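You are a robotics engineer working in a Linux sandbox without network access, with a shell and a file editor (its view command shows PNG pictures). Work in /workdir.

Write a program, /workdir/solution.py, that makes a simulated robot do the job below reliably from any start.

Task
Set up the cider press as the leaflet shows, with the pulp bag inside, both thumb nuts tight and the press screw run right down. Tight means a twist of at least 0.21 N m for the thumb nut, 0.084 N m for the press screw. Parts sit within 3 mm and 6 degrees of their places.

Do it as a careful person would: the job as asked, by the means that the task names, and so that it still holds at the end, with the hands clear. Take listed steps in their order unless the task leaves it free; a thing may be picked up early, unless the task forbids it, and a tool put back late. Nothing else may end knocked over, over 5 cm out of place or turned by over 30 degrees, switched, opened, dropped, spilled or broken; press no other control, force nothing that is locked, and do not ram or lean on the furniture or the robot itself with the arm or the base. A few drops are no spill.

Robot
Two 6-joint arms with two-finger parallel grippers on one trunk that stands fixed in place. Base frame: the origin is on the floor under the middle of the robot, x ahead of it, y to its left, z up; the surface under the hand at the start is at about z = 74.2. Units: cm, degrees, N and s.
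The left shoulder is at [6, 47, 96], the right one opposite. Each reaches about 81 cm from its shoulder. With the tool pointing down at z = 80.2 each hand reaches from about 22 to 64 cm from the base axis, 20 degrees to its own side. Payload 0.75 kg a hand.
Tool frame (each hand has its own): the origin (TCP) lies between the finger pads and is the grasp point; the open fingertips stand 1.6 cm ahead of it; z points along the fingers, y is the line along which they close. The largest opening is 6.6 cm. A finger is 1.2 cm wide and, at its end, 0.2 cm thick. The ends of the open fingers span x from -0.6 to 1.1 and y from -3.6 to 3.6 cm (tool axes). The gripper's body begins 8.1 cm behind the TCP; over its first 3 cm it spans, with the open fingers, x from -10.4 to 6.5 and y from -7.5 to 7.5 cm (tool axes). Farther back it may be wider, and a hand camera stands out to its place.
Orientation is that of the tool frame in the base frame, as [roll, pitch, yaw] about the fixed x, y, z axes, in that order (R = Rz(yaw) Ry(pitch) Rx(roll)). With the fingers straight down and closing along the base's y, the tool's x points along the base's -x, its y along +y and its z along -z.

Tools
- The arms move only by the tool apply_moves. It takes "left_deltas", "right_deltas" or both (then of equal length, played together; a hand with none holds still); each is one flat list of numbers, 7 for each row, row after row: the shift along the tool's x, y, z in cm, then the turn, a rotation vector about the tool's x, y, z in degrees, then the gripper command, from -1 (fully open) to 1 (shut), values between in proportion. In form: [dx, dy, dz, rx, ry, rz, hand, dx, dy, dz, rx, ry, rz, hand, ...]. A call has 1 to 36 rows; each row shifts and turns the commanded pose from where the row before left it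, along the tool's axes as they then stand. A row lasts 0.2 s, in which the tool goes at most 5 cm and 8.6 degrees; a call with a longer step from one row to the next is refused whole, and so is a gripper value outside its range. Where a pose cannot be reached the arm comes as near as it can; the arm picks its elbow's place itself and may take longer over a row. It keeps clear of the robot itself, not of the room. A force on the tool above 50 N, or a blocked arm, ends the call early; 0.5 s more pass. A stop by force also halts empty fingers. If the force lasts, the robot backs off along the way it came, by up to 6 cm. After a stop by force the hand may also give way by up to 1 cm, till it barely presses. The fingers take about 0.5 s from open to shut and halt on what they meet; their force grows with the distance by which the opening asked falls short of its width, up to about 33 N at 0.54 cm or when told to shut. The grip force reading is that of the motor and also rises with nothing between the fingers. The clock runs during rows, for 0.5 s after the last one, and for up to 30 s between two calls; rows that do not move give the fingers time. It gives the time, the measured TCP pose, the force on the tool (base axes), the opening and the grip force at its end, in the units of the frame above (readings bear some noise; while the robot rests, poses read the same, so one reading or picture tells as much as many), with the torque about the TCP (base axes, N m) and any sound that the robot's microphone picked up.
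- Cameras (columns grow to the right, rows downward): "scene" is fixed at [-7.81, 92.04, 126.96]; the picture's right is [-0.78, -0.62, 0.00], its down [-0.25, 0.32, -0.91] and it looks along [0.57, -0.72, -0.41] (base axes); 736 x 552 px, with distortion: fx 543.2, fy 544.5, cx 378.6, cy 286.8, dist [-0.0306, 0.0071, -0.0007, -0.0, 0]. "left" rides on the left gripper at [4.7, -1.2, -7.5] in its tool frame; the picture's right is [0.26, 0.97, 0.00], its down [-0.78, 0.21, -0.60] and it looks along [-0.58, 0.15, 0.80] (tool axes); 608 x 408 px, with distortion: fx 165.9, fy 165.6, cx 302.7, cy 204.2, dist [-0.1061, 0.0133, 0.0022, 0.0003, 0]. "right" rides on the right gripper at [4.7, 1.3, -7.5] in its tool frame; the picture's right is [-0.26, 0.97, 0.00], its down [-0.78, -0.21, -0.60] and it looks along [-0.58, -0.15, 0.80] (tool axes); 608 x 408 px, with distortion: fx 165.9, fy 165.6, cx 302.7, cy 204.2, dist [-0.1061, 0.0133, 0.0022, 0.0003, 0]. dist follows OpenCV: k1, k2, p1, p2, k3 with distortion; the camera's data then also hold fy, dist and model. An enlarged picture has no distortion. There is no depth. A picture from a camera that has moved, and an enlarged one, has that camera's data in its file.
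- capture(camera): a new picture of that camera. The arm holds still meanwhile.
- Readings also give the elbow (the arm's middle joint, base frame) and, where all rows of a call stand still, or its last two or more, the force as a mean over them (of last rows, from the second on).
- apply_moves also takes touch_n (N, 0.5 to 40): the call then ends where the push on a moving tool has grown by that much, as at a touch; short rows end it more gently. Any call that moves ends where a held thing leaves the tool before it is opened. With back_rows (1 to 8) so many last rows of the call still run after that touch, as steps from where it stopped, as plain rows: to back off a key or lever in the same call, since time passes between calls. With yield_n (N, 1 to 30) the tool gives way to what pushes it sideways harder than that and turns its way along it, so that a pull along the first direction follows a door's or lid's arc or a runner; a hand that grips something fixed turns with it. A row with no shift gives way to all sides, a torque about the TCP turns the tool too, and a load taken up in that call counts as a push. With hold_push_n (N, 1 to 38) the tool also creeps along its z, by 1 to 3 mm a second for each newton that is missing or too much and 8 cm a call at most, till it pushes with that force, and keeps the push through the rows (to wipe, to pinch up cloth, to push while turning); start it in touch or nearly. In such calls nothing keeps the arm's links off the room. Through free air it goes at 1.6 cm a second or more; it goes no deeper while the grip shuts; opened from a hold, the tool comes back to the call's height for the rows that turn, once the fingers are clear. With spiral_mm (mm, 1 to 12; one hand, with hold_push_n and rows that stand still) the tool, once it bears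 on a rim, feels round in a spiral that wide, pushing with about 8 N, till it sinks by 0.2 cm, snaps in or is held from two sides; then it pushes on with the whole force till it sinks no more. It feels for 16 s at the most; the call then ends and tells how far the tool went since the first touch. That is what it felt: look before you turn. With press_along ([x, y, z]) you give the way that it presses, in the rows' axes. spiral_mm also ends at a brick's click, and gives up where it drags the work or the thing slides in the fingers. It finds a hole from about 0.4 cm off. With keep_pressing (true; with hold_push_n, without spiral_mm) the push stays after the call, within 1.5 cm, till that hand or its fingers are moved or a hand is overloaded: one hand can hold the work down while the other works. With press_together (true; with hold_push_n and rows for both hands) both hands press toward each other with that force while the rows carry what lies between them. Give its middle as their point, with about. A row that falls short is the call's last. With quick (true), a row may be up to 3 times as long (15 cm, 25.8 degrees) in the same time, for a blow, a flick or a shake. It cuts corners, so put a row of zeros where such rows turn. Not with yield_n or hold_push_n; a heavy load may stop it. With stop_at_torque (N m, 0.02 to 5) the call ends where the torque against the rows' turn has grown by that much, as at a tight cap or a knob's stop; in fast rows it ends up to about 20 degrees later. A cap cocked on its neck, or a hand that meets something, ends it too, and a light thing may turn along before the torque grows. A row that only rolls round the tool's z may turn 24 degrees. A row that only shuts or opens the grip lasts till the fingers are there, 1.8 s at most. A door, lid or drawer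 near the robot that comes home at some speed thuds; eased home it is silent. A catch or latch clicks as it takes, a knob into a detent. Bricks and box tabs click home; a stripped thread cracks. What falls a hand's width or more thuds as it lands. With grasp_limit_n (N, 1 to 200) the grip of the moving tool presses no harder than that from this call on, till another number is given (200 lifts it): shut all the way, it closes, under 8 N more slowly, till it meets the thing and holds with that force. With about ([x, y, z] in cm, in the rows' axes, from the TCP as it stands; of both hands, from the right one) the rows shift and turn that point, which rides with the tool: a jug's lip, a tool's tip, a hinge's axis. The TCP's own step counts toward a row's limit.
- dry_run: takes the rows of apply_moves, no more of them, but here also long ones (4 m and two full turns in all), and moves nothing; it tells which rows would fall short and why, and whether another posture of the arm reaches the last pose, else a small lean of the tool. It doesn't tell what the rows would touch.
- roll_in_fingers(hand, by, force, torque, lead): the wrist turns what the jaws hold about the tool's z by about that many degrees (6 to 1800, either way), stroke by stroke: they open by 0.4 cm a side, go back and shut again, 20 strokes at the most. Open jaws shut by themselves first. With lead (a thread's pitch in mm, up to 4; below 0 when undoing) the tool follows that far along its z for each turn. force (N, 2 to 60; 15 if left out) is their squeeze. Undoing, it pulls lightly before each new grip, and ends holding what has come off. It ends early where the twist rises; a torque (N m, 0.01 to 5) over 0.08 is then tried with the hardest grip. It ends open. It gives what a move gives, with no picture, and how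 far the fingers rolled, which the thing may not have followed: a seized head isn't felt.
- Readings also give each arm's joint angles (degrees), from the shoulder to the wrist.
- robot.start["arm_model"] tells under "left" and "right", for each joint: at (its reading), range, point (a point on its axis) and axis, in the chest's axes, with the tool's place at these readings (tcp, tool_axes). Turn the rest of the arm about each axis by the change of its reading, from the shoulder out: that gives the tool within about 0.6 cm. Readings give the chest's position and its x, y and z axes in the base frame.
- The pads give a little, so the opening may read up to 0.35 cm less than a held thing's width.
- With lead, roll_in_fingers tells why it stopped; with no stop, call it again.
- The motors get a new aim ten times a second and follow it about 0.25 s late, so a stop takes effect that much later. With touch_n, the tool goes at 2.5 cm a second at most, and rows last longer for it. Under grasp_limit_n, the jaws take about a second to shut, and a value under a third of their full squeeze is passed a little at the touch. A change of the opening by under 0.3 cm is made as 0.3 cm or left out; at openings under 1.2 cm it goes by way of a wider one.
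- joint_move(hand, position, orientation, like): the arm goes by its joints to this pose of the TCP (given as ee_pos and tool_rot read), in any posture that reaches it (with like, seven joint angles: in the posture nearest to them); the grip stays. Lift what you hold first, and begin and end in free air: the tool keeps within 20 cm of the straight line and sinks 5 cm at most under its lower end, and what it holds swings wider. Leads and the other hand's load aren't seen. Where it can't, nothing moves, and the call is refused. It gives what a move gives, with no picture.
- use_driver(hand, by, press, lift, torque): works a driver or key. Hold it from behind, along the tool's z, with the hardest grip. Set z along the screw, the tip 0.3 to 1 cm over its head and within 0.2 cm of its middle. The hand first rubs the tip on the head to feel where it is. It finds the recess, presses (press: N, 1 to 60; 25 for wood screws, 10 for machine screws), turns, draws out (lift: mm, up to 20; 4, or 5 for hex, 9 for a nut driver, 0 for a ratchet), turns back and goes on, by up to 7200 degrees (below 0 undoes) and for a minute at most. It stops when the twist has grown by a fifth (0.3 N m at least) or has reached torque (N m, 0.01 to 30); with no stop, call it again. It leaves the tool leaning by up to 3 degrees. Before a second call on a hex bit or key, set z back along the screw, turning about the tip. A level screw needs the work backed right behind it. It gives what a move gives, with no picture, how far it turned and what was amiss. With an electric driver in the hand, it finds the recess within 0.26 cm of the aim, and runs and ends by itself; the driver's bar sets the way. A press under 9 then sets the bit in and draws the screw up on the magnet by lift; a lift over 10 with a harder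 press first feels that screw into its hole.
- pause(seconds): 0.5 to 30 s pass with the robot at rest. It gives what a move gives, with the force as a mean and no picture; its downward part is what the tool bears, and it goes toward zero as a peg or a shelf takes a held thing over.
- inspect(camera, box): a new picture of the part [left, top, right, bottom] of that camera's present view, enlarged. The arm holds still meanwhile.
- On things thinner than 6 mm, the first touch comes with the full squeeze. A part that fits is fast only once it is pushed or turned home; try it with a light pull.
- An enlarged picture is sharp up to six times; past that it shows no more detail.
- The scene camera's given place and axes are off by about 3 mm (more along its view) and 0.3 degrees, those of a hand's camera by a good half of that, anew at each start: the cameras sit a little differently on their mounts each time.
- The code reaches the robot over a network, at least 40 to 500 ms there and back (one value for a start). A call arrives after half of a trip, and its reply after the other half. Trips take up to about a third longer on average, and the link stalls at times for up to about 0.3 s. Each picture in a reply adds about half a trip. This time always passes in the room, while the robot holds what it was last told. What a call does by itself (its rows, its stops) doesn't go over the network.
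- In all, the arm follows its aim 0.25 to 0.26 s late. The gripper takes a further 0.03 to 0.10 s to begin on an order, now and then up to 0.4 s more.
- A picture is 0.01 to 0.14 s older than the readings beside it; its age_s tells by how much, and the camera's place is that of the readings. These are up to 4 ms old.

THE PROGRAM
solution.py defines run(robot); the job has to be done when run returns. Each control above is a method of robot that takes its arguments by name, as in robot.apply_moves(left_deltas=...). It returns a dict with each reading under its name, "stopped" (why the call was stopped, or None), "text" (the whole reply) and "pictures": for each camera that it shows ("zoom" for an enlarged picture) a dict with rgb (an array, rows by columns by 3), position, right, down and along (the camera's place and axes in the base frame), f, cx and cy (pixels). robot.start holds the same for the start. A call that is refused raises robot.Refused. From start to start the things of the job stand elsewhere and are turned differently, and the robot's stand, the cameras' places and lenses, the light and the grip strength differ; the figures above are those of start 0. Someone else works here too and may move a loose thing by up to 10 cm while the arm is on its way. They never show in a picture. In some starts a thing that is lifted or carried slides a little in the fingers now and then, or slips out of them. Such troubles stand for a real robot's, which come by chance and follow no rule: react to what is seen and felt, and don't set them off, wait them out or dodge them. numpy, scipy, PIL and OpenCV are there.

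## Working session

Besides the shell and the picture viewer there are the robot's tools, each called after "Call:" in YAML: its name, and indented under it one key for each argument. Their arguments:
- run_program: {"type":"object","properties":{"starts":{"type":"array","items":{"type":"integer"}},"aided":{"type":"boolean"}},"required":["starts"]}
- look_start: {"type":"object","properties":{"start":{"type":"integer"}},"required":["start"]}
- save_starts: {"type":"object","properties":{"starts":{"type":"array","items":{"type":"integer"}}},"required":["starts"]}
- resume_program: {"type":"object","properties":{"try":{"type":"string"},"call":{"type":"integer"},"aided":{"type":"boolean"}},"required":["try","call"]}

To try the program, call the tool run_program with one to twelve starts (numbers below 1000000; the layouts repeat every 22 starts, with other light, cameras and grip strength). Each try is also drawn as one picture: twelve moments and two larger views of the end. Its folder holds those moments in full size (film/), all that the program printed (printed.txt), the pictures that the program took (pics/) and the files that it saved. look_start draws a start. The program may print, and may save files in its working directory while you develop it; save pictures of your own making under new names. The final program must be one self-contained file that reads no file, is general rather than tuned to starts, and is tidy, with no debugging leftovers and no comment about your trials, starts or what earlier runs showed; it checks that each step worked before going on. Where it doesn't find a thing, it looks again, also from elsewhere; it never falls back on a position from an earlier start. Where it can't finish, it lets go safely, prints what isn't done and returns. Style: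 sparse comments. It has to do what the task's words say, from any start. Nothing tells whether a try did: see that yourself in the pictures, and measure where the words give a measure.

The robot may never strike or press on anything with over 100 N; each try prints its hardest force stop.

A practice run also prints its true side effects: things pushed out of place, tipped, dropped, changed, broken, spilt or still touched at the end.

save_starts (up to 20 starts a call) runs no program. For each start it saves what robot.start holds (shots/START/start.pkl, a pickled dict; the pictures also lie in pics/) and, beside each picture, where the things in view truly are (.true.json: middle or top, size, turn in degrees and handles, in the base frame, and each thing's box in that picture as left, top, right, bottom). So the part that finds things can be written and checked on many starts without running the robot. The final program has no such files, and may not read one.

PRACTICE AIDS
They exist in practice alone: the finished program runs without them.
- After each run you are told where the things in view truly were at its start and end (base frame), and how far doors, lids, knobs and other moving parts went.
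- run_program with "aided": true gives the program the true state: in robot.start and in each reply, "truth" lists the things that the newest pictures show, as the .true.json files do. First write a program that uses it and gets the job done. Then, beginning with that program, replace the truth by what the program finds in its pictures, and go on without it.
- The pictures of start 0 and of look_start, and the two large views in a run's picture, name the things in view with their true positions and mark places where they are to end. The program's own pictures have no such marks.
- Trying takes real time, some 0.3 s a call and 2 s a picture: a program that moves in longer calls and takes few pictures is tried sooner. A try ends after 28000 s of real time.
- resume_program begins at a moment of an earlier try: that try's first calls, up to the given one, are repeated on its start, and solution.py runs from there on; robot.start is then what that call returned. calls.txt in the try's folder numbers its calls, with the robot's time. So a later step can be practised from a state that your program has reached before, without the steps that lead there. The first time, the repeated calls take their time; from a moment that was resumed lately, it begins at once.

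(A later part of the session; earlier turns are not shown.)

```bash
cd /workdir; cat runs/003_start0/printed.txt; ls runs/003_start0/pics | head -30; head -20 runs/003_start0/calls.txt
```

```text
/workdir/runs/003_start0 2
real 1.4 t 2.1 cmd [ 52.   8. 100.] err [-5.45  2.27  1.39] [0.4 0.7 0.3] [42.1, 52.3, 0.0, 14.7, 0.2, 113.8, 42.4] [-1.3, 1.7, -0.4] None []
time: 2.1
left_ee_pos: [46.55, 10.27, 101.39]
left_tool_rot: [179.6, -0.7, -179.7]
left_wrist_force: [-1.3, 1.7, -0.4]
left_moment: [-0.05, -0.08, 0.04]
left_opening: 6.61
left_grasp_force: 0.0
left_joint angles: [42.1, 52.3, 0.0, 14.7, 0.2, 113.8, 42.4]
left_elbow: [26.31, 28.6, 109.61]
left hand out of reach, approached as far as the arm can: row 7 (row 7: the arm is stretched; short by 2.8 cm and 0.0 degrees)
right_ee_pos: [33.36, -11.05, 103.3]
right_tool_rot: [-179.3, -0.7, -179.7]
right_wrist_force: [-1.0, -0.7, -1.1]
right_moment: [0.05, -0.03, -0.02]
right_opening: 6.61
right_grasp_force: 0.1
right_joint angles: [52.6, 19.3, 0.0, 68.9, 0.2, 92.8, 52.3]
right_elbow: [15.42, -34.6, 122.29]
left joints allow a turn about the tool's z of: [210.0, -130.0]
chest position: [-0.03, -0.01, 96.0]
chest axes: [[1.0, 0.0, 0.0], [0.0, 1.0, 0.0], [0.0, 0.0, 1.0]]
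real 0.6 t 3.1 cmd [ 52.   8. 100.] err [-5.4   2.22  1.59] [0.1 0.3 0.2] [42.1, 52.3, 0.0, 14.2, 0.2, 113.8, 42.4] [-1.1, 2.5, -0.6] None []
real 0.6 t 3.9 cmd [ 52.   8. 100.] err [-5.4   2.22  1.59] [0.1 0.3 0.2] [42.1, 52.3, 0.0, 14.2, 0.2, 113.8, 42.4] [-1.7, 1.8, 0.7] None []
real 0.5 t 4.8 cmd [ 52.1   8.  100. ] err [-5.42  2.26  1.51] [0.1 0.4 0.3] [42.0, 52.6, 0.0, 13.8, 0.2, 114.0, 42.3] [-0.9, -0.1, -0.6] None []
real 0.5 t 5.7 cmd [ 52.2   8.  100. ] err [-5.38  2.23  1.08] [0.3 0.6 0.3] [41.9, 54.0, 0.0, 11.9, 0.2, 114.7, 42.3] [-0.1, -0.9, -0.2] None []
real 0.9 t 6.6 cmd [ 52.3   8.  100. ] err [-5.35  2.1   0.19] [0.7 1.1 0.2] [41.9, 55.2, 0.0, 11.3, 0.3, 114.8, 42.2] [1.0, -0.3, -1.5] None []
real 0.5 t 7.5 cmd [ 52.4   8.  100. ] err [-5.49  2.13  0.01] [0.9 1.3 0.2] [41.9, 55.3, 0.0, 11.5, 0.3, 114.8, 42.2] [-0.7, -1.0, -0.5] None []
real 0.6 t 8.4 cmd [ 52.5   8.  100. ] err [-5.58  2.12 -0.04] [0.9 1.3 0.1] [41.9, 55.4, 0.0, 11.4, 0.3, 114.9, 42.1] [0.3, -0.8, -1.7] None []
real 0.6 t 9.3 cmd [ 52.6   8.  100. ] err [-5.67  2.11 -0.04] [1.  1.4 0.1] [41.9, 55.4, 0.0, 11.4, 0.3, 114.8, 42.1] [0.7, -0.7, -1.5] None []
real 0.5 t 10.2 cmd [ 52.7   8.  100. ] err [-5.77  2.12 -0.09] [1.  1.4 0.1] [41.9, 55.6, 0.0, 11.2, 0.3, 115.0, 42.0] [-0.1, -1.8, -0.9] None []
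real 0.6 t 11.1 cmd [ 52.8   8.  100. ] err [-5.79  2.2  -0.01] [0.9 1.3 0.1] [41.8, 55.5, 0.0, 11.3, 0.3, 114.9, 42.0] [1.4, 0.1, -1.0] None []
real 0.8 t 12.0 cmd [ 52.7   8.  100. ] err [-5.67  2.18  0.15] [0.7 1.1 0.1] [41.8, 55.0, 0.0, 11.9, 0.3, 114.5, 42.0] [1.2, -0.7, -0.5] None []
real 0.5 t 12.9 cmd [ 52.6   8.  100. ] err [-5.75  2.36  0.8 ] [0.6 1.  0.1] [41.8, 53.9, 0.0, 12.7, 0.3, 114.6, 42.0] [-0.4, -0.1, -1.0] None []
real 0.5 t 13.8 cmd [ 52.5   8.  100. ] err [-5.73  2.41  1.26] [0.4 0.7 0.1] [41.8, 53.0, 0.0, 13.6, 0.2, 114.2, 42.0] [0.0, 1.5, -0.8] None []
real 0.5 t 14.7 cmd [ 52.4   8.  100. ] err [-5.74  2.26 -0.25] [ 1.4  1.7 -0.2] [42.1, 51.6, 0.0, 19.5, 0.1, 111.2, 41.9] [4.7, -3.7, 0.9] None []
real 0.5 t 15.5 cmd [ 52.3   8.  100. ] err [-5.62  2.27  0.02] [ 1.1  1.4 -0.1] [42.0, 50.6, 0.0, 20.9, 0.2, 110.3, 41.9] [4.3, -3.2, 1.3] None []
real 0.5 t 16.4 cmd [ 52.2   8.  100. ] err [-5.53  2.31 -0.01] [ 1.1  1.4 -0. ] [42.0, 50.1, 0.0, 21.8, 0.2, 109.8, 42.0] [4.2, -4.6, 1.7] None []
real 0.9 t 17.4 cmd [ 52.1   8.  100. ] err [-5.56  2.45 -0.02] [1.  1.4 0.1] [42.0, 48.8, 0.0, 24.4, 0.2, 108.6, 42.1] [5.2, -4.5, 1.2] None []
real 0.6 t 18.2 cmd [ 52.   8. 100.] err [-5.49  2.48  0.07] [1.  1.4 0.1] [42.0, 48.6, 0.0, 24.6, 0.2, 108.6, 42.1] [5.2, -5.3, 2.1] None []
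real 0.6 t 19.1 cmd [ 52.    8.1 100. ] err [-5.53  2.4   0.08] [1.  1.4 0.1] [42.0, 48.3, 0.0, 25.2, 0.2, 108.3, 42.1] [5.8, -4.1, 1.9] None []
real 0.6 t 20.0 cmd [ 52.    8.2 100. ] err [-5.58  2.4   0.09] [1.  1.4 0.1] [41.9, 47.4, 0.0, 26.9, 0.3, 107.4, 42.1] [5.0, -4.8, 1.3] None []
real 0.5 t 20.9 cmd [ 52.    8.3 100. ] err [-5.59  2.31  0.09] [1.  1.4 0.1] [41.9, 47.4, 0.0, 26.9, 0.3, 107.5, 42.1] [5.1, -5.3, 1.3] None []
real 0.6 t 21.8 cmd [ 52.    8.4 100. ] err [-5.68  2.26 -0.01] [1.  1.4 0.1] [41.9, 46.6, 0.0, 28.6, 0.3, 106.6, 42.1] [6.0, -5.8, 1.6] None []
real 0.8 t 22.6 cmd [ 52.    8.5 100. ] err [-5.73  2.24  0.03] [1.  1.4 0.1] [41.9, 46.0, 0.0, 29.6, 0.3, 106.1, 42.1] [5.5, -4.0, 1.3] None []
real 0.5 t 23.5 cmd [ 52.    8.6 100. ] err [-5.81  2.2   0.07] [1.  1.4 0.1] [41.9, 45.6, 0.0, 30.4, 0.3, 105.8, 42.0] [5.5, -4.6, 1.9] None []
real 0.5 t 24.4 cmd [ 52.    8.7 100. ] err [-5.76  2.23  0.12] [1.  1.4 0.1] [41.8, 45.3, 0.0, 30.8, 0.3, 105.7, 41.9] [5.5, -5.8, 1.7] None []
real 0.5 t 25.3 cmd [ 52.    8.8 100. ] err [-5.78  2.2   0.03] [1.  1.4 0.1] [41.7, 45.0, 0.0, 31.6, 0.3, 105.2, 41.8] [5.3, -4.8, 1.3] None []
real 0.5 t 26.2 cmd [ 52.    8.7 100. ] err [-5.81  2.35  0.26] [0.9 1.3 0.1] [41.7, 44.8, 0.0, 31.5, 0.3, 105.4, 41.8] [-1.2, 0.0, -1.5] None []
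real 0.6 t 27.0 cmd [ 52.    8.6 100. ] err [-5.81  2.45  0.26] [0.9 1.3 0.1] [41.7, 44.8, 0.0, 31.5, 0.3, 105.4, 41.8] [-1.3, 1.1, -1.9] None []
real 0.8 t 27.9 cmd [ 52.    8.5 100. ] err [-5.77  2.5   1.02] [0.3 0.7 0.1] [41.7, 44.6, 0.0, 30.3, 0.3, 105.9, 41.8] [-4.2, 3.2, -1.9] None []
real 0.6 t 28.8 cmd [ 52.    8.4 100. ] err [-5.72  2.55  1.41] [0.1 0.4 0.1] [41.7, 44.8, 0.0, 29.2, 0.3, 106.5, 41.8] [-4.1, 4.0, -1.7] None []
real 0.6 t 29.7 cmd [ 52.    8.3 100. ] err [-5.73  2.57  1.41] [0.1 0.4 0.1] [41.8, 45.1, 0.0, 28.7, 0.3, 106.7, 41.9] [-4.0, 4.2, -1.9] None []
real 0.6 t 30.6 cmd [ 52.    8.2 100. ] err [-5.74  2.59  1.39] [0.1 0.4 0.1] [41.9, 45.3, 0.0, 28.2, 0.3, 106.9, 42.0] [-4.4, 4.0, -2.5] None []
real 0.6 t 31.5 cmd [ 52.    8.1 100. ] err [-5.7   2.53  1.38] [0.1 0.4 0.1] [42.0, 46.0, 0.0, 27.0, 0.3, 107.4, 42.1] [-4.3, 5.0, -1.1] None []
real 0.6 t 32.4 cmd [ 52.   8. 100.] err [-5.71  2.56  1.36] [0.1 0.4 0.1] [42.1, 46.4, 0.0, 26.2, 0.2, 107.8, 42.1] [-3.7, 4.0, -1.7] None []
real 0.8 t 33.2 cmd [ 52.    8.  100.1] err [-5.72  2.54  1.32] [0.1 0.4 0.1] [42.1, 46.5, 0.0, 25.9, 0.2, 108.1, 42.1] [-4.3, 4.3, -2.2] None []
real 0.6 t 34.1 cmd [ 52.    8.  100.2] err [-5.76  2.57  1.33] [ 0.1  0.4 -0. ] [42.1, 46.5, 0.0, 25.7, 0.2, 108.3, 42.1] [-4.5, 3.6, -1.7] None []
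real 0.5 t 35.0 cmd [ 52.    8.  100.3] err [-5.75  2.5   1.39] [ 0.1  0.4 -0. ] [42.1, 47.2, 0.0, 24.0, 0.2, 109.2, 42.1] [-4.6, 3.1, -1.8] None []
real 0.5 t 35.9 cmd [ 52.    8.  100.4] err [-5.73  2.5   1.33] [ 0.1  0.4 -0. ] [42.1, 47.4, 0.0, 23.6, 0.2, 109.4, 42.1] [-0.8, -0.5, 0.3] None []
real 0.6 t 36.8 cmd [ 52.    8.  100.5] err [-5.77  2.44  1.36] [ 0.2  0.4 -0.1] [42.2, 48.2, 0.0, 21.8, 0.2, 110.5, 42.2] [-3.2, 2.9, -1.6] None []
real 0.6 t 37.7 cmd [ 52.    8.  100.6] err [-5.76  2.45  1.05] [ 0.3  0.5 -0. ] [42.2, 48.1, 0.0, 22.3, 0.2, 110.2, 42.2] [-0.7, 1.0, -0.3] None []
real 1.0 t 38.8 cmd [ 52.    8.  100.7] err [-5.83  2.43  1.4 ] [ 0.2  0.3 -0.1] [42.3, 48.6, 0.0, 20.5, 0.1, 111.3, 42.2] [-3.1, 3.6, -1.2] None []
real 0.5 t 39.7 cmd [ 52.    8.  100.8] err [-5.83  2.36  1.39] [ 0.2  0.3 -0.1] [42.3, 49.7, 0.0, 18.2, 0.1, 112.6, 42.2] [-2.6, 3.3, -1.2] None []
real 0.6 t 40.6 cmd [ 52.    8.  100.7] err [-5.74  2.35  1.03] [ 0.4  0.6 -0.1] [42.3, 49.7, 0.0, 19.2, 0.1, 111.9, 42.2] [1.8, -1.6, 1.0] None []
real 0.6 t 41.6 cmd [ 52.    8.  100.6] err [-5.65  2.38 -0.01] [ 1.1  1.4 -0. ] [42.2, 49.6, 0.0, 21.7, 0.2, 110.5, 42.2] [3.8, -3.8, 0.9] None []
real 0.5 t 42.5 cmd [ 52.    8.  100.5] err [-5.62  2.38 -0.06] [ 1.1  1.4 -0. ] [42.2, 49.3, 0.0, 22.5, 0.2, 110.1, 42.2] [5.0, -4.2, 1.1] None []
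real 0.5 t 43.4 cmd [ 52.    8.  100.4] err [-5.63  2.37  0.02] [ 1.1  1.4 -0. ] [42.2, 49.2, 0.0, 22.8, 0.2, 109.9, 42.2] [2.4, -1.7, 0.0] None []
real 0.9 t 44.3 cmd [ 52.    8.  100.3] err [-5.57  2.36 -0.04] [1.  1.4 0.1] [42.1, 49.1, 0.0, 23.3, 0.2, 109.4, 42.2] [5.9, -4.8, 1.4] None []
real 0.6 t 45.2 cmd [ 52.    8.  100.2] err [-5.59  2.42  0.02] [1.  1.4 0.1] [42.1, 48.7, 0.0, 24.2, 0.2, 108.9, 42.2] [4.6, -3.2, 2.1] None []
real 0.5 t 46.1 cmd [ 52.    8.  100.1] err [-5.62  2.38  0.13] [0.9 1.3 0.1] [42.1, 48.5, 0.0, 24.5, 0.2, 108.7, 42.2] [5.4, -4.4, 1.7] None []
real 0.5 t 47.0 cmd [ 52.   8. 100.] err [-5.61  2.41  0.01] [1.  1.4 0.1] [42.1, 48.2, 0.0, 25.5, 0.3, 108.1, 42.2] [6.0, -3.3, 1.5] None []
0.6996047496795654 taken
0.5866560935974121 2.71 times; it has an f, cx and cy of its own {'position': array([ 41.89,   9.01, 107.64]), 'right': array([-0.2587,  0.9656,  0.0243]), 'down': array([0.7911, 0.1974, 0.579 ]), 'along': array([ 0.5543,  0.169 , -0.815 ]), 'f': 449.4, 'cx': 306.6, 'cy': 316.0, 'age_s': 0.055} (410, 608, 3)
0.5429153442382812 5.70 times; it has an f, cx and cy of its own
0.5173139572143555 1.62 times; it has an f, cx and cy of its own
real 0.9 t 49.4 cmd [ 52.   8. 100.] err [-5.64  2.36 -0.01] [1.  1.4 0.1] [42.2, 48.2, 0.0, 25.6, 0.2, 108.1, 42.2] [1.8, -2.0, -0.9] None []
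0.7988183498382568 taken
{'stopped': None, 'text': 'every row is in reach', 'every row is in reach': '', 'truth': [{'name': 'press base', 'centre': [60.3, 6.2, 83.4], 'size': [25.4, 19.6, 18.3], 'yaw': -91.0, 'tilt': 0, 'foot_top_z': [74.2, 92.5]}, {'name': 'oak stave', 'centre': [37.2, -3.8, 80.8], 'size': [2.4, 0.9, 11.3], 'yaw': -89.0, 'tilt': 0, 'foot_top_z': [75.2, 86.5]}, {'name': 'oak stave', 'centre': [37.3, -9.1, 80.8], 'size': [2.4, 0.9, 11.3], 'yaw': -89.0, 'tilt': 0, 'foot_top_z': [75.2, 86.5]}, {'name': 'oak stave', 'centre': [37.4, -14.3, 80.8], 'size': [2.4, 0.9, 11.3], 'yaw': -89.0, 'tilt': 0, 'foot_top_z': [75.2, 86.5]}, {'name': 'oak stave', 'centre': [37.5, -19.6, 80.8], 'size': [2.4, 0.9, 11.3], 'yaw': -89.0, 'tilt': 0, 'foot_top_z': [75.2, 86.5]}, {'name': 'oak stave', 'centre': [37.7, -24.9, 80.8], 'size': [2.4, 0.9, 11.3], 'yaw': -89.0, 'tilt': 0, 'foot_top_z': [75.2, 86.5]}, {'name': 'oak stave', 'centre': [44.7, -3.6, 80.8], 'size': [2.4, 0.9, 11.3], 'yaw': -89.0, 'tilt': 0, 'foot_top_z': [75.2, 86.5]}, {'name': 'oak stave', 'centre': [44.8, -8.9, 80.8], 'size': [2.4, 0.9, 11.3], 'yaw': -89.0, 'tilt': 0, 'foot_top_z': [75.2, 86.5]}, {'name': 'oak stave', 'centre': [44.9, -14.2, 80.8], 'size': [2.4, 0.9, 11.3], 'yaw': -89.0, 'tilt': 0, 'foot_top_z': [75.2, 86.5]}, {'name': 'oak stave', 'centre': [45.1, -19.4, 80.8], 'size': [2.4, 0.9, 11.3], 'yaw': -89.0, 'tilt': 0, 'foot_top_z': [75.2, 86.5]}, {'name': 'oak stave', 'centre': [45.2, -24.7, 80.8], 'size': [2.4, 0.9, 11.3], 'yaw': -89.0, 'tilt': 0, 'foot_top_z': [75.2, 86.5]}, {'name': 'top hoop', 'centre': [60.3, 52.0, 75.1], 'size': [12.6, 12.6, 1.8], 'yaw': 32.0, 'tilt': 0, 'foot_top_z': [74.2, 76.0]}, {'name': 'pulp bag', 'centre': [66.6, 29.7, 80.0], 'size': [8.4, 8.4, 11.6], 'yaw': -49.0, 'tilt':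 0, 'foot_top_z': [74.2, 85.8]}, {'name': 'pressing plate', 'centre': [50.4, 32.7, 75.6], 'size': [8.9, 8.9, 2.6], 'yaw': 7.0, 'tilt': 0, 'foot_top_z': [74.2, 76.9]}, {'name': 'crossbeam', 'centre': [41.3, 33.7, 75.1], 'size': [25.4, 2.8, 1.8], 'yaw': -88.0, 'tilt': 0, 'foot_top_z': [74.2, 76.0]}, {'name': 'thumb nut', 'centre': [42.4, 10.6, 74.9], 'size': [2.8, 2.8, 1.3], 'yaw': 137.0, 'tilt': 0, 'foot_top_z': [74.2, 75.6]}], 'pictures': {}}
000_left.json
000_left.png
000_right.json
000_right.png
000_scene.json
000_scene.png
060_left.json
060_left.png
061_zoom.json
061_zoom.png
062_zoom.json
062_zoom.png
063_zoom.json
063_zoom.png
066_left.json
066_left.png
067_zoom.json
067_zoom.png
1 2.1 s apply_moves
2 3.1 s apply_moves
3 3.9 s apply_moves
4 4.8 s apply_moves
5 5.7 s apply_moves
6 6.6 s apply_moves
7 7.5 s apply_moves
8 8.4 s apply_moves
9 9.3 s apply_moves
10 10.2 s apply_moves
11 11.1 s apply_moves
12 12.0 s apply_moves
13 12.9 s apply_moves
14 13.8 s apply_moves
15 14.7 s apply_moves
16 15.5 s apply_moves
17 16.4 s apply_moves
18 17.4 s apply_moves
19 18.2 s apply_moves
20 19.1 s apply_moves
```

```bash
cd /workdir; python3 - <<'EOF'
import cv2, numpy as np
p='runs/003_start0/pics/'
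ims=[cv2.resize(cv2.imread(p+n+'.png'),(608,408)) for n in ['060_left','061_zoom','062_zoom','063_zoom','066_left','067_zoom']]
cv2.imwrite('tmp/a.png',np.vstack([np.hstack(ims[i:i+2]) for i in (0,2,4)]))
EOF
cat runs/003_start0/pics/06*.json
```

```text
{"position": [41.89, 9.01, 107.64], "right": [-0.2587, 0.9656, 0.0243], "down": [0.7911, 0.1974, 0.579], "along": [0.5543, 0.169, -0.815], "f": 165.9, "cx": 302.7, "cy": 204.2, "fy": 165.6, "dist": [-0.1061, 0.0133, 0.0022, 0.0003, 0], "model": "radial", "age_s": 0.047}{"position": [41.89, 9.01, 107.64], "right": [-0.2587, 0.9656, 0.0243], "down": [0.7911, 0.1974, 0.579], "along": [0.5543, 0.169, -0.815], "f": 449.4, "cx": 306.6, "cy": 316.0, "age_s": 0.055}{"position": [41.89, 9.01, 107.64], "right": [-0.2587, 0.9656, 0.0243], "down": [0.7911, 0.1974, 0.579], "along": [0.5543, 0.169, -0.815], "f": 945.2, "cx": 314.3, "cy": 502.3, "age_s": 0.044}{"position": [41.89, 9.01, 107.64], "right": [-0.2587, 0.9656, 0.0243], "down": [0.7911, 0.1974, 0.579], "along": [0.5543, 0.169, -0.815], "f": 268.1, "cx": 306.1, "cy": 315.8, "age_s": 0.05}{"position": [41.85, 8.97, 107.62], "right": [-0.2577, 0.9659, 0.0245], "down": [0.7913, 0.1965, 0.5791], "along": [0.5545, 0.1686, -0.815], "f": 165.9, "cx": 302.7, "cy": 204.2, "fy": 165.6, "dist": [-0.1061, 0.0133, 0.0022, 0.0003, 0], "model": "radial", "age_s": 0.037}{"position": [-7.81, 92.04, 126.96], "right": [-0.7844, -0.6203, 0.0], "down": [-0.253, 0.32, -0.913], "along": [0.5663, -0.7161, -0.408], "f": 1651.9, "cx": 455.7, "cy": 692.3, "age_s": 0.071}
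```

View /workdir/tmp/a.png

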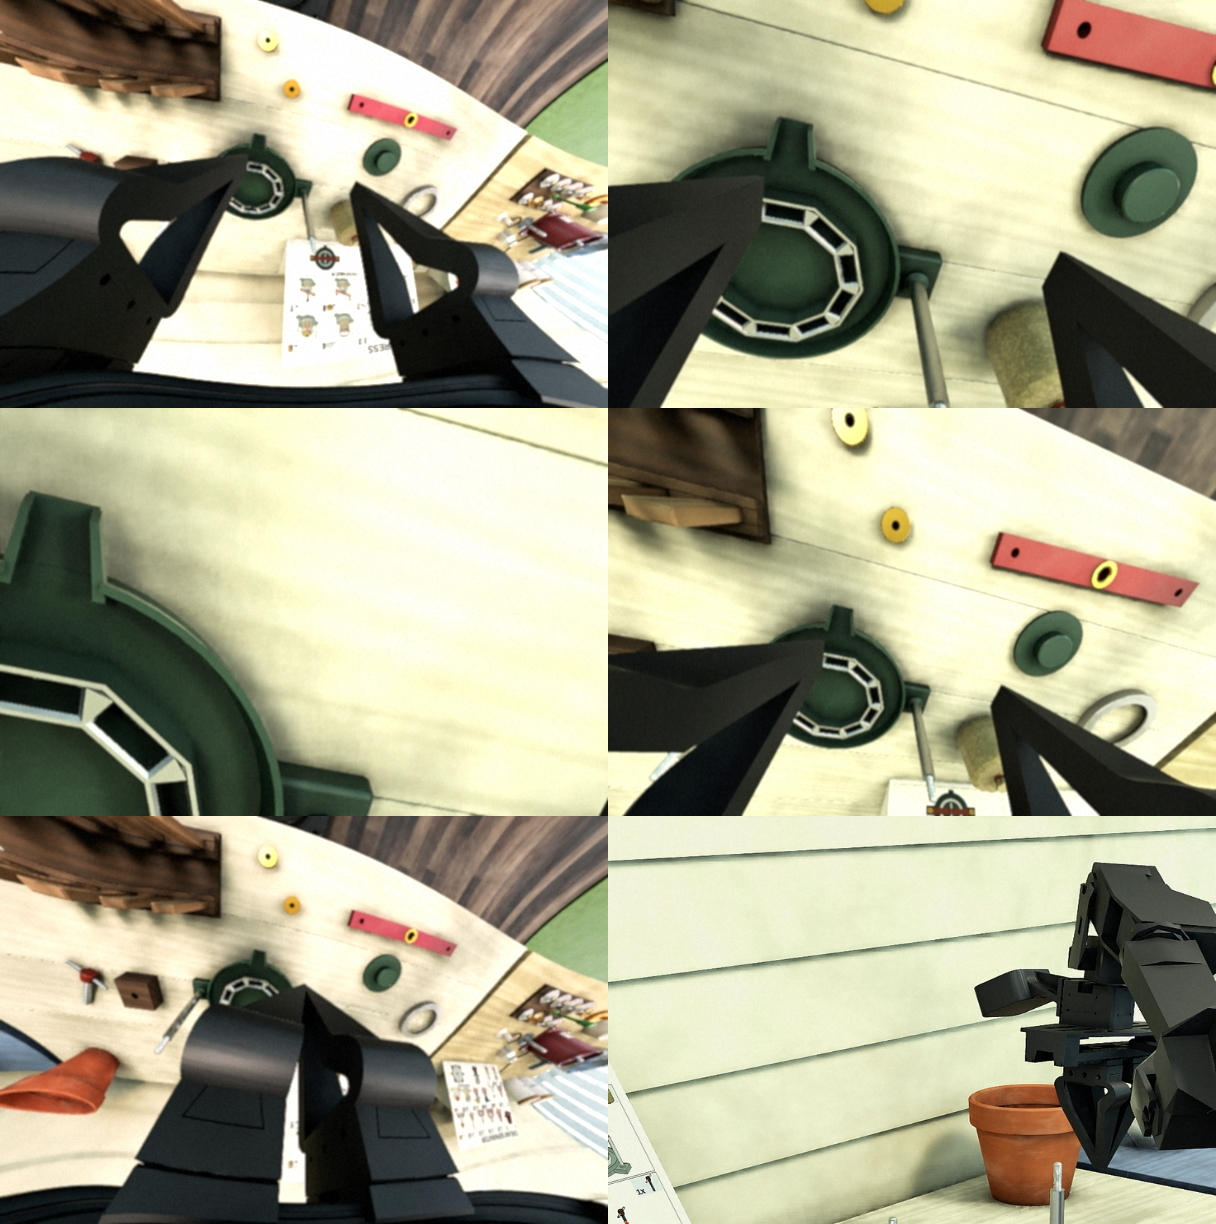

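```bash
mkdir -p /workdir/dev; cd /workdir; cat > dev/kin.py <<'EOF'
import numpy as np, cv2, pickle, time
from scipy.spatial.transform import Rotation as Rot
np.set_printoptions(precision=2,suppress=True,linewidth=200)
def rv(v): return Rot.from_rotvec(np.asarray(v,float)).as_matrix()
def lg(R): return Rot.from_matrix(R).as_rotvec()
def frame(R,p):
    T=np.eye(4);T[:3,:3]=R;T[:3,3]=p;return T
def unit(v): v=np.asarray(v,float); return v/np.linalg.norm(v)
def pose(r,h): return frame(Rot.from_euler('xyz',r[h+'_tool_rot'],degrees=True).as_matrix(),r[h+'_ee_pos'])
J=[0,1,3,4,5,6]
class Kin:
    def __init__(s,start,h):
        m=start['arm_model'][h]
        s.at=np.array(m['at'])[J]; s.P=np.array(m['point'])[J]+[0,0,96.0]; s.A=np.array([unit(a) for a in np.array(m['axis'])[J]])
        s.lim=np.array(m['range'])[J]
        u,_,vt=np.linalg.svd(np.array(m['tool_axes']).T)
        s.T0=frame(u@vt,np.array(m['tcp'])+[0,0,96.0])
    def chain(s,q):
        T=np.eye(4);P=[];A=[]
        for p,a,d in zip(s.P,s.A,np.radians(q-s.at)):
            P.append(T[:3,:3]@p+T[:3,3]);A.append(T[:3,:3]@a)
            R=rv(a*d);T=T@frame(R,p-R@p)
        return T@s.T0,np.array(P),np.array(A)
    def fk(s,q): return s.chain(q)[0]
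    def jac(s,q):
        T,P,A=s.chain(q)
        return np.vstack([np.cross(A,T[:3,3]-P).T*np.pi/180,A.T])
    def ik(s,T,q,n=30):
        q=np.array(q,float)
        for i in range(n):
            F=s.fk(q);e=np.r_[T[:3,3]-F[:3,3],np.degrees(lg(T[:3,:3]@F[:3,:3].T))]
            if np.abs(e).max()<1e-4:break
            Jm=s.jac(q);d=np.linalg.solve(Jm.T@Jm+1e-4*np.eye(6),Jm.T@e)
            q+=d/max(1,np.abs(d).max()/20)
        return q
def rows(A,B,g,step=3.0,ang=6.0,n=1):
    d=np.linalg.norm(B[:3,3]-A[:3,3]); r=lg(A[:3,:3].T@B[:3,:3])
    n=max(n,int(np.ceil(max(d/step,np.degrees(np.linalg.norm(r))/ang))))
    out=[];R=A[:3,:3].copy()
    for i in range(n):
        out+=list(R.T@(B[:3,3]-A[:3,3])/n)+list(np.degrees(r)/n)+[g]
        R=R@rv(r/n)
    return [float(x) for x in out]
def orient(z,x):
    z=unit(z);x=np.asarray(x,float);x=unit(x-z*(x@z));return np.c_[x,np.cross(z,x),z]
class Arm:
    def __init__(s,robot,h,start=None):
        s.robot=robot;s.h=h;s.k=Kin(start or robot.start,h);s.r=robot.start;s.C=pose(s.r,h);s.g=-1
    def q(s): return np.array(s.r[s.h+'_joint angles'])[J]
    def T(s): return pose(s.r,s.h)
    def qf(s): return s.k.ik(s.T(),s.q())
    def go(s,B,g=None,step=3.0,ang=6.0,n=1,quiet=False,**k):
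        if g is not None:s.g=g
        rr=rows(s.C,B,s.g,step,ang,n)
        for i in range(0,len(rr),7*36):
            s.r=s.robot.apply_moves(**{s.h+'_deltas':rr[i:i+7*36]},**k)
        s.C=B.copy();P=s.T()
        if not quiet: print(s.h,'t',s.r['time'],'cmd',B[:3,3],'err',P[:3,3]-B[:3,3],np.degrees(lg(P[:3,:3]@B[:3,:3].T)),s.q(),'F',s.r[s.h+'_wrist_force'],s.r[s.h+'_moment'],'op',s.r[s.h+'_opening'],s.r['stopped'],[l for l in s.r['text'].split('\n') if 'reach' in l or 'sound' in l])
        return s.r
def zoom_at(robot,p,size,cam='scene'):
    c=robot.start['pictures'][cam]
    d=np.asarray(p,float)-c['position'];z=d@c['along'];u=c['cx']+c['f']*(d@c['right'])/z;v=c['cy']+c['f']*(d@c['down'])/z
    w=size*c['f']/z/2
    return robot.inspect(camera=cam,box=[max(0,int(u-w)),max(0,int(v-w*.75)),min(736,int(u+w)),min(552,int(v+w*.75))])
EOF
cat > solution.py <<'EOF'
import sys; sys.path.insert(0,'/workdir/dev')
from kin import *
def run(robot):
    L=Arm(robot,'left')
    B=frame(np.diag([-1,1,-1.]),[42,20,92]);L.go(B)
    q0=L.k.ik(B,L.q());print(q0, L.k.fk(L.q())[:3,3]-L.T()[:3,3])
    for j in range(6):
        q=q0.copy()
        for d in [.3]*7+[-.3]*14+[.3]*7:
            q[j]+=d;L.go(L.k.fk(q),quiet=True);print(j,'%.1f'%(q[j]-q0[j]),L.qf()-q,L.q()-q)
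    post=np.array([60.5,17.1,81.])
    d=unit([54.5,-29.9,0]);z=unit(d*np.sin(.8)+[0,0,-np.cos(.8)]);R=orient(z,-d)
    L.go(frame(R,post-8*z+[0,0,3]));robot.capture(camera='left')
    L.go(frame(R,post-4*z));robot.capture(camera='left')
    L.go(frame(R,post),step=1);robot.capture(camera='left');zoom_at(robot,post,35)
    L.go(L.C,1,n=5);robot.capture(camera='left')
    for i in range(6):
        L.go(frame(R,post-d*(i+1)),step=.5)
    zoom_at(robot,post,35);robot.capture(camera='left')
    for i in range(4):
        L.go(frame(R,post-d*6+[0,0,i+1]),step=.5)
    zoom_at(robot,post,35);robot.capture(camera='left')
    L.go(frame(R,post-d*6),step=.5)
    L.go(L.C,-1,n=5)
    L.go(frame(R,post-d*6-8*z),step=1)
EOF
```

```text
(no output)
```

Call:
run_program:
  starts: [0]
  aided: true

```text
start 0: the program ran to its end; ended at 181 s after 195 calls; force stops 0; side effects: none; picture: runs/004_start0/film.png
truly, at the start (base frame, cm): press base middle [60.3, 6.2, 83.4], turned -91.0 degrees; oak stave middle [37.2, -3.8, 80.8], turned -89.0 degrees; oak stave middle [37.3, -9.1, 80.8], turned -89.0 degrees; oak stave middle [37.4, -14.3, 80.8], turned -89.0 degrees; oak stave middle [37.5, -19.6, 80.8], turned -89.0 degrees; oak stave middle [37.7, -24.9, 80.8], turned -89.0 degrees; oak stave middle [44.7, -3.6, 80.8], turned -89.0 degrees; oak stave middle [44.8, -8.9, 80.8], turned -89.0 degrees; oak stave middle [44.9, -14.2, 80.8], turned -89.0 degrees; oak stave middle [45.1, -19.4, 80.8], turned -89.0 degrees; oak stave middle [45.2, -24.7, 80.8], turned -89.0 degrees; top hoop middle [60.3, 52.0, 75.1], turned 32.0 degrees; pulp bag middle [66.6, 29.7, 80.0], turned -49.0 degrees; pressing plate middle [50.4, 32.7, 75.6], turned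 7.0 degrees; crossbeam middle [41.3, 33.7, 75.1], turned -88.0 degrees; thumb nut middle [42.4, 10.6, 74.9], turned 137.0 degrees
truly, at the end (base frame, cm): press base middle [57.8, 7.9, 83.4], turned -71.0 degrees; oak stave middle [37.2, -3.8, 80.8], turned -89.0 degrees; oak stave middle [37.3, -9.1, 80.8], turned -89.0 degrees; oak stave middle [37.4, -14.3, 80.8], turned -89.0 degrees; oak stave middle [37.5, -19.6, 80.8], turned -89.0 degrees; oak stave middle [37.7, -24.9, 80.8], turned -89.0 degrees; oak stave middle [44.7, -3.6, 80.8], turned -89.0 degrees; oak stave middle [44.8, -8.9, 80.8], turned -89.0 degrees; oak stave middle [44.9, -14.2, 80.8], turned -89.0 degrees; oak stave middle [45.1, -19.4, 80.8], turned -89.0 degrees; oak stave middle [45.2, -24.7, 80.8], turned -89.0 degrees; top hoop middle [60.3, 52.0, 75.1], turned 32.0 degrees; pulp bag middle [66.6, 29.7, 80.0], turned -49.0 degrees; pressing plate middle [50.4, 32.7, 75.6], turned 7.0 degrees; crossbeam middle [41.3, 33.7, 75.1], turned -88.0 degrees; thumb nut middle [42.4, 10.6, 74.9], turned 137.0 degrees
4] [ 0.03  0.48 -0.16] [29.  42.4 87.2  0.6  5.  -0.4] F [-2.8, 0.6, 0.5] [-0.01, -0.04, 0.01] op 6.61 None []
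left t 161.3 cmd [60.5 17.1 81. ] err [0.72 1.51 0.08] [-0.7   0.63  2.22] [27.1 42.5 86.9  1.9  5.  -0.8] F [1.1, 2.2, 1.4] [-0.24, 0.18, -0.04] op 1.37 None []
left t 162.9 cmd [59.62 17.58 81.  ] err [1.43 1.14 0.09] [-1.46 -0.12  2.65] [27.1 42.1 88.3  2.6  3.  -1. ] F [17.9, -4.2, 0.0] [-0.28, 0.4, -0.13] op 1.37 None []
left t 164.0 cmd [58.75 18.06 81.  ] err [1.34 0.92 0.07] [-2.2  -0.1   3.22] [27.4 40.7 91.4  3.1  1.  -0.5] F [15.2, -6.2, 0.5] [-0.33, 0.0, 0.1] op 1.34 None []
left t 165.3 cmd [57.87 18.54 81.  ] err [1.23 0.75 0.09] [-2.37  0.19  3.34] [27.6 39.3 94.3  3.7 -0.3 -0.7] F [14.7, -6.5, 0.1] [-0.39, -0.01, 0.13] op 1.34 None []
left t 166.4 cmd [56.99 19.02 81.  ] err [1.12 0.65 0.06] [-1.99  0.03  2.77] [27.7 37.9 97.2  2.3 -1.8  0.1] F [13.7, -6.3, 0.0] [-0.31, 0.07, 0.09] op 1.34 None []
left t 167.6 cmd [56.12 19.5  81.  ] err [1.15 0.43 0.03] [-1.5  -0.2   2.15] [27.8 36.8 99.6 -0.1 -3.1  1.8] F [15.2, -6.0, 0.3] [-0.24, 0.06, 0.09] op 1.34 None []
left t 168.9 cmd [55.24 19.99 81.  ] err [1.05 0.19 0.  ] [-1.2  -0.35  1.51] [ 28.1  35.6 102.2  -0.9  -4.4   2. ] F [16.1, -7.0, -0.1] [-0.12, -0.01, 0.07] op 1.32 None []
left t 170.5 cmd [55.24 19.99 82.  ] err [ 0.48  0.22 -0.95] [-0.69  0.63  1.22] [ 28.3  34.8 102.9  -1.3  -3.3   2.4] F [12.8, -6.4, -3.0] [-0.19, -0.04, 0.04] op 1.32 None []
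left t 171.6 cmd [55.24 19.99 83.  ] err [-0.05  0.24 -1.93] [-0.16  1.82  1.06] [ 28.5  34.1 103.3  -1.5  -1.8   2.8] F [12.4, -7.9, -8.2] [-0.21, -0.02, 0.11] op 1.29 None []
left t 172.7 cmd [55.24 19.99 84.  ] err [-0.5   0.18 -2.89] [0.37 3.01 1.  ] [ 28.9  33.6 103.4  -1.7   0.    3.3] F [10.2, -6.1, -10.1] [-0.31, 0.01, 0.1] op 1.29 None []
left t 173.8 cmd [55.24 19.99 85.  ] err [-0.73  0.13 -3.87] [0.94 3.62 0.82] [ 29.   33.4 103.4  -1.1   1.2   2.5] F [11.5, -7.6, -10.6] [-0.26, 0.02, 0.08] op 1.29 None []
left t 176.6 cmd [55.24 19.99 81.  ] err [-0.55  0.3  -0.01] [0.28 1.71 0.48] [ 28.7  33.7 104.4  -1.5  -2.3   2.2] F [-26.4, 15.9, 16.2] [0.04, 0.35, -0.04] op 1.32 None []
left t 178.9 cmd [55.24 19.99 81.  ] err [-0.21  0.01  0.  ] [-0.22  0.62 -0.05] [ 28.7  34.2 104.1  -5.5  -3.8   5.8] F [-2.8, 1.1, 1.3] [0.03, 0.05, 0.0] op 6.61 None []
left t 181.2 cmd [50.21 22.75 86.57] err [ 0.1  -0.14 -0.65] [-0.05  0.64 -0.01] [ 28.7  20.4 116.9  -6.1  -2.6   6.3] F [2.0, -1.4, -1.6] [-0.06, -0.04, -0.01] op 6.61 None []
```

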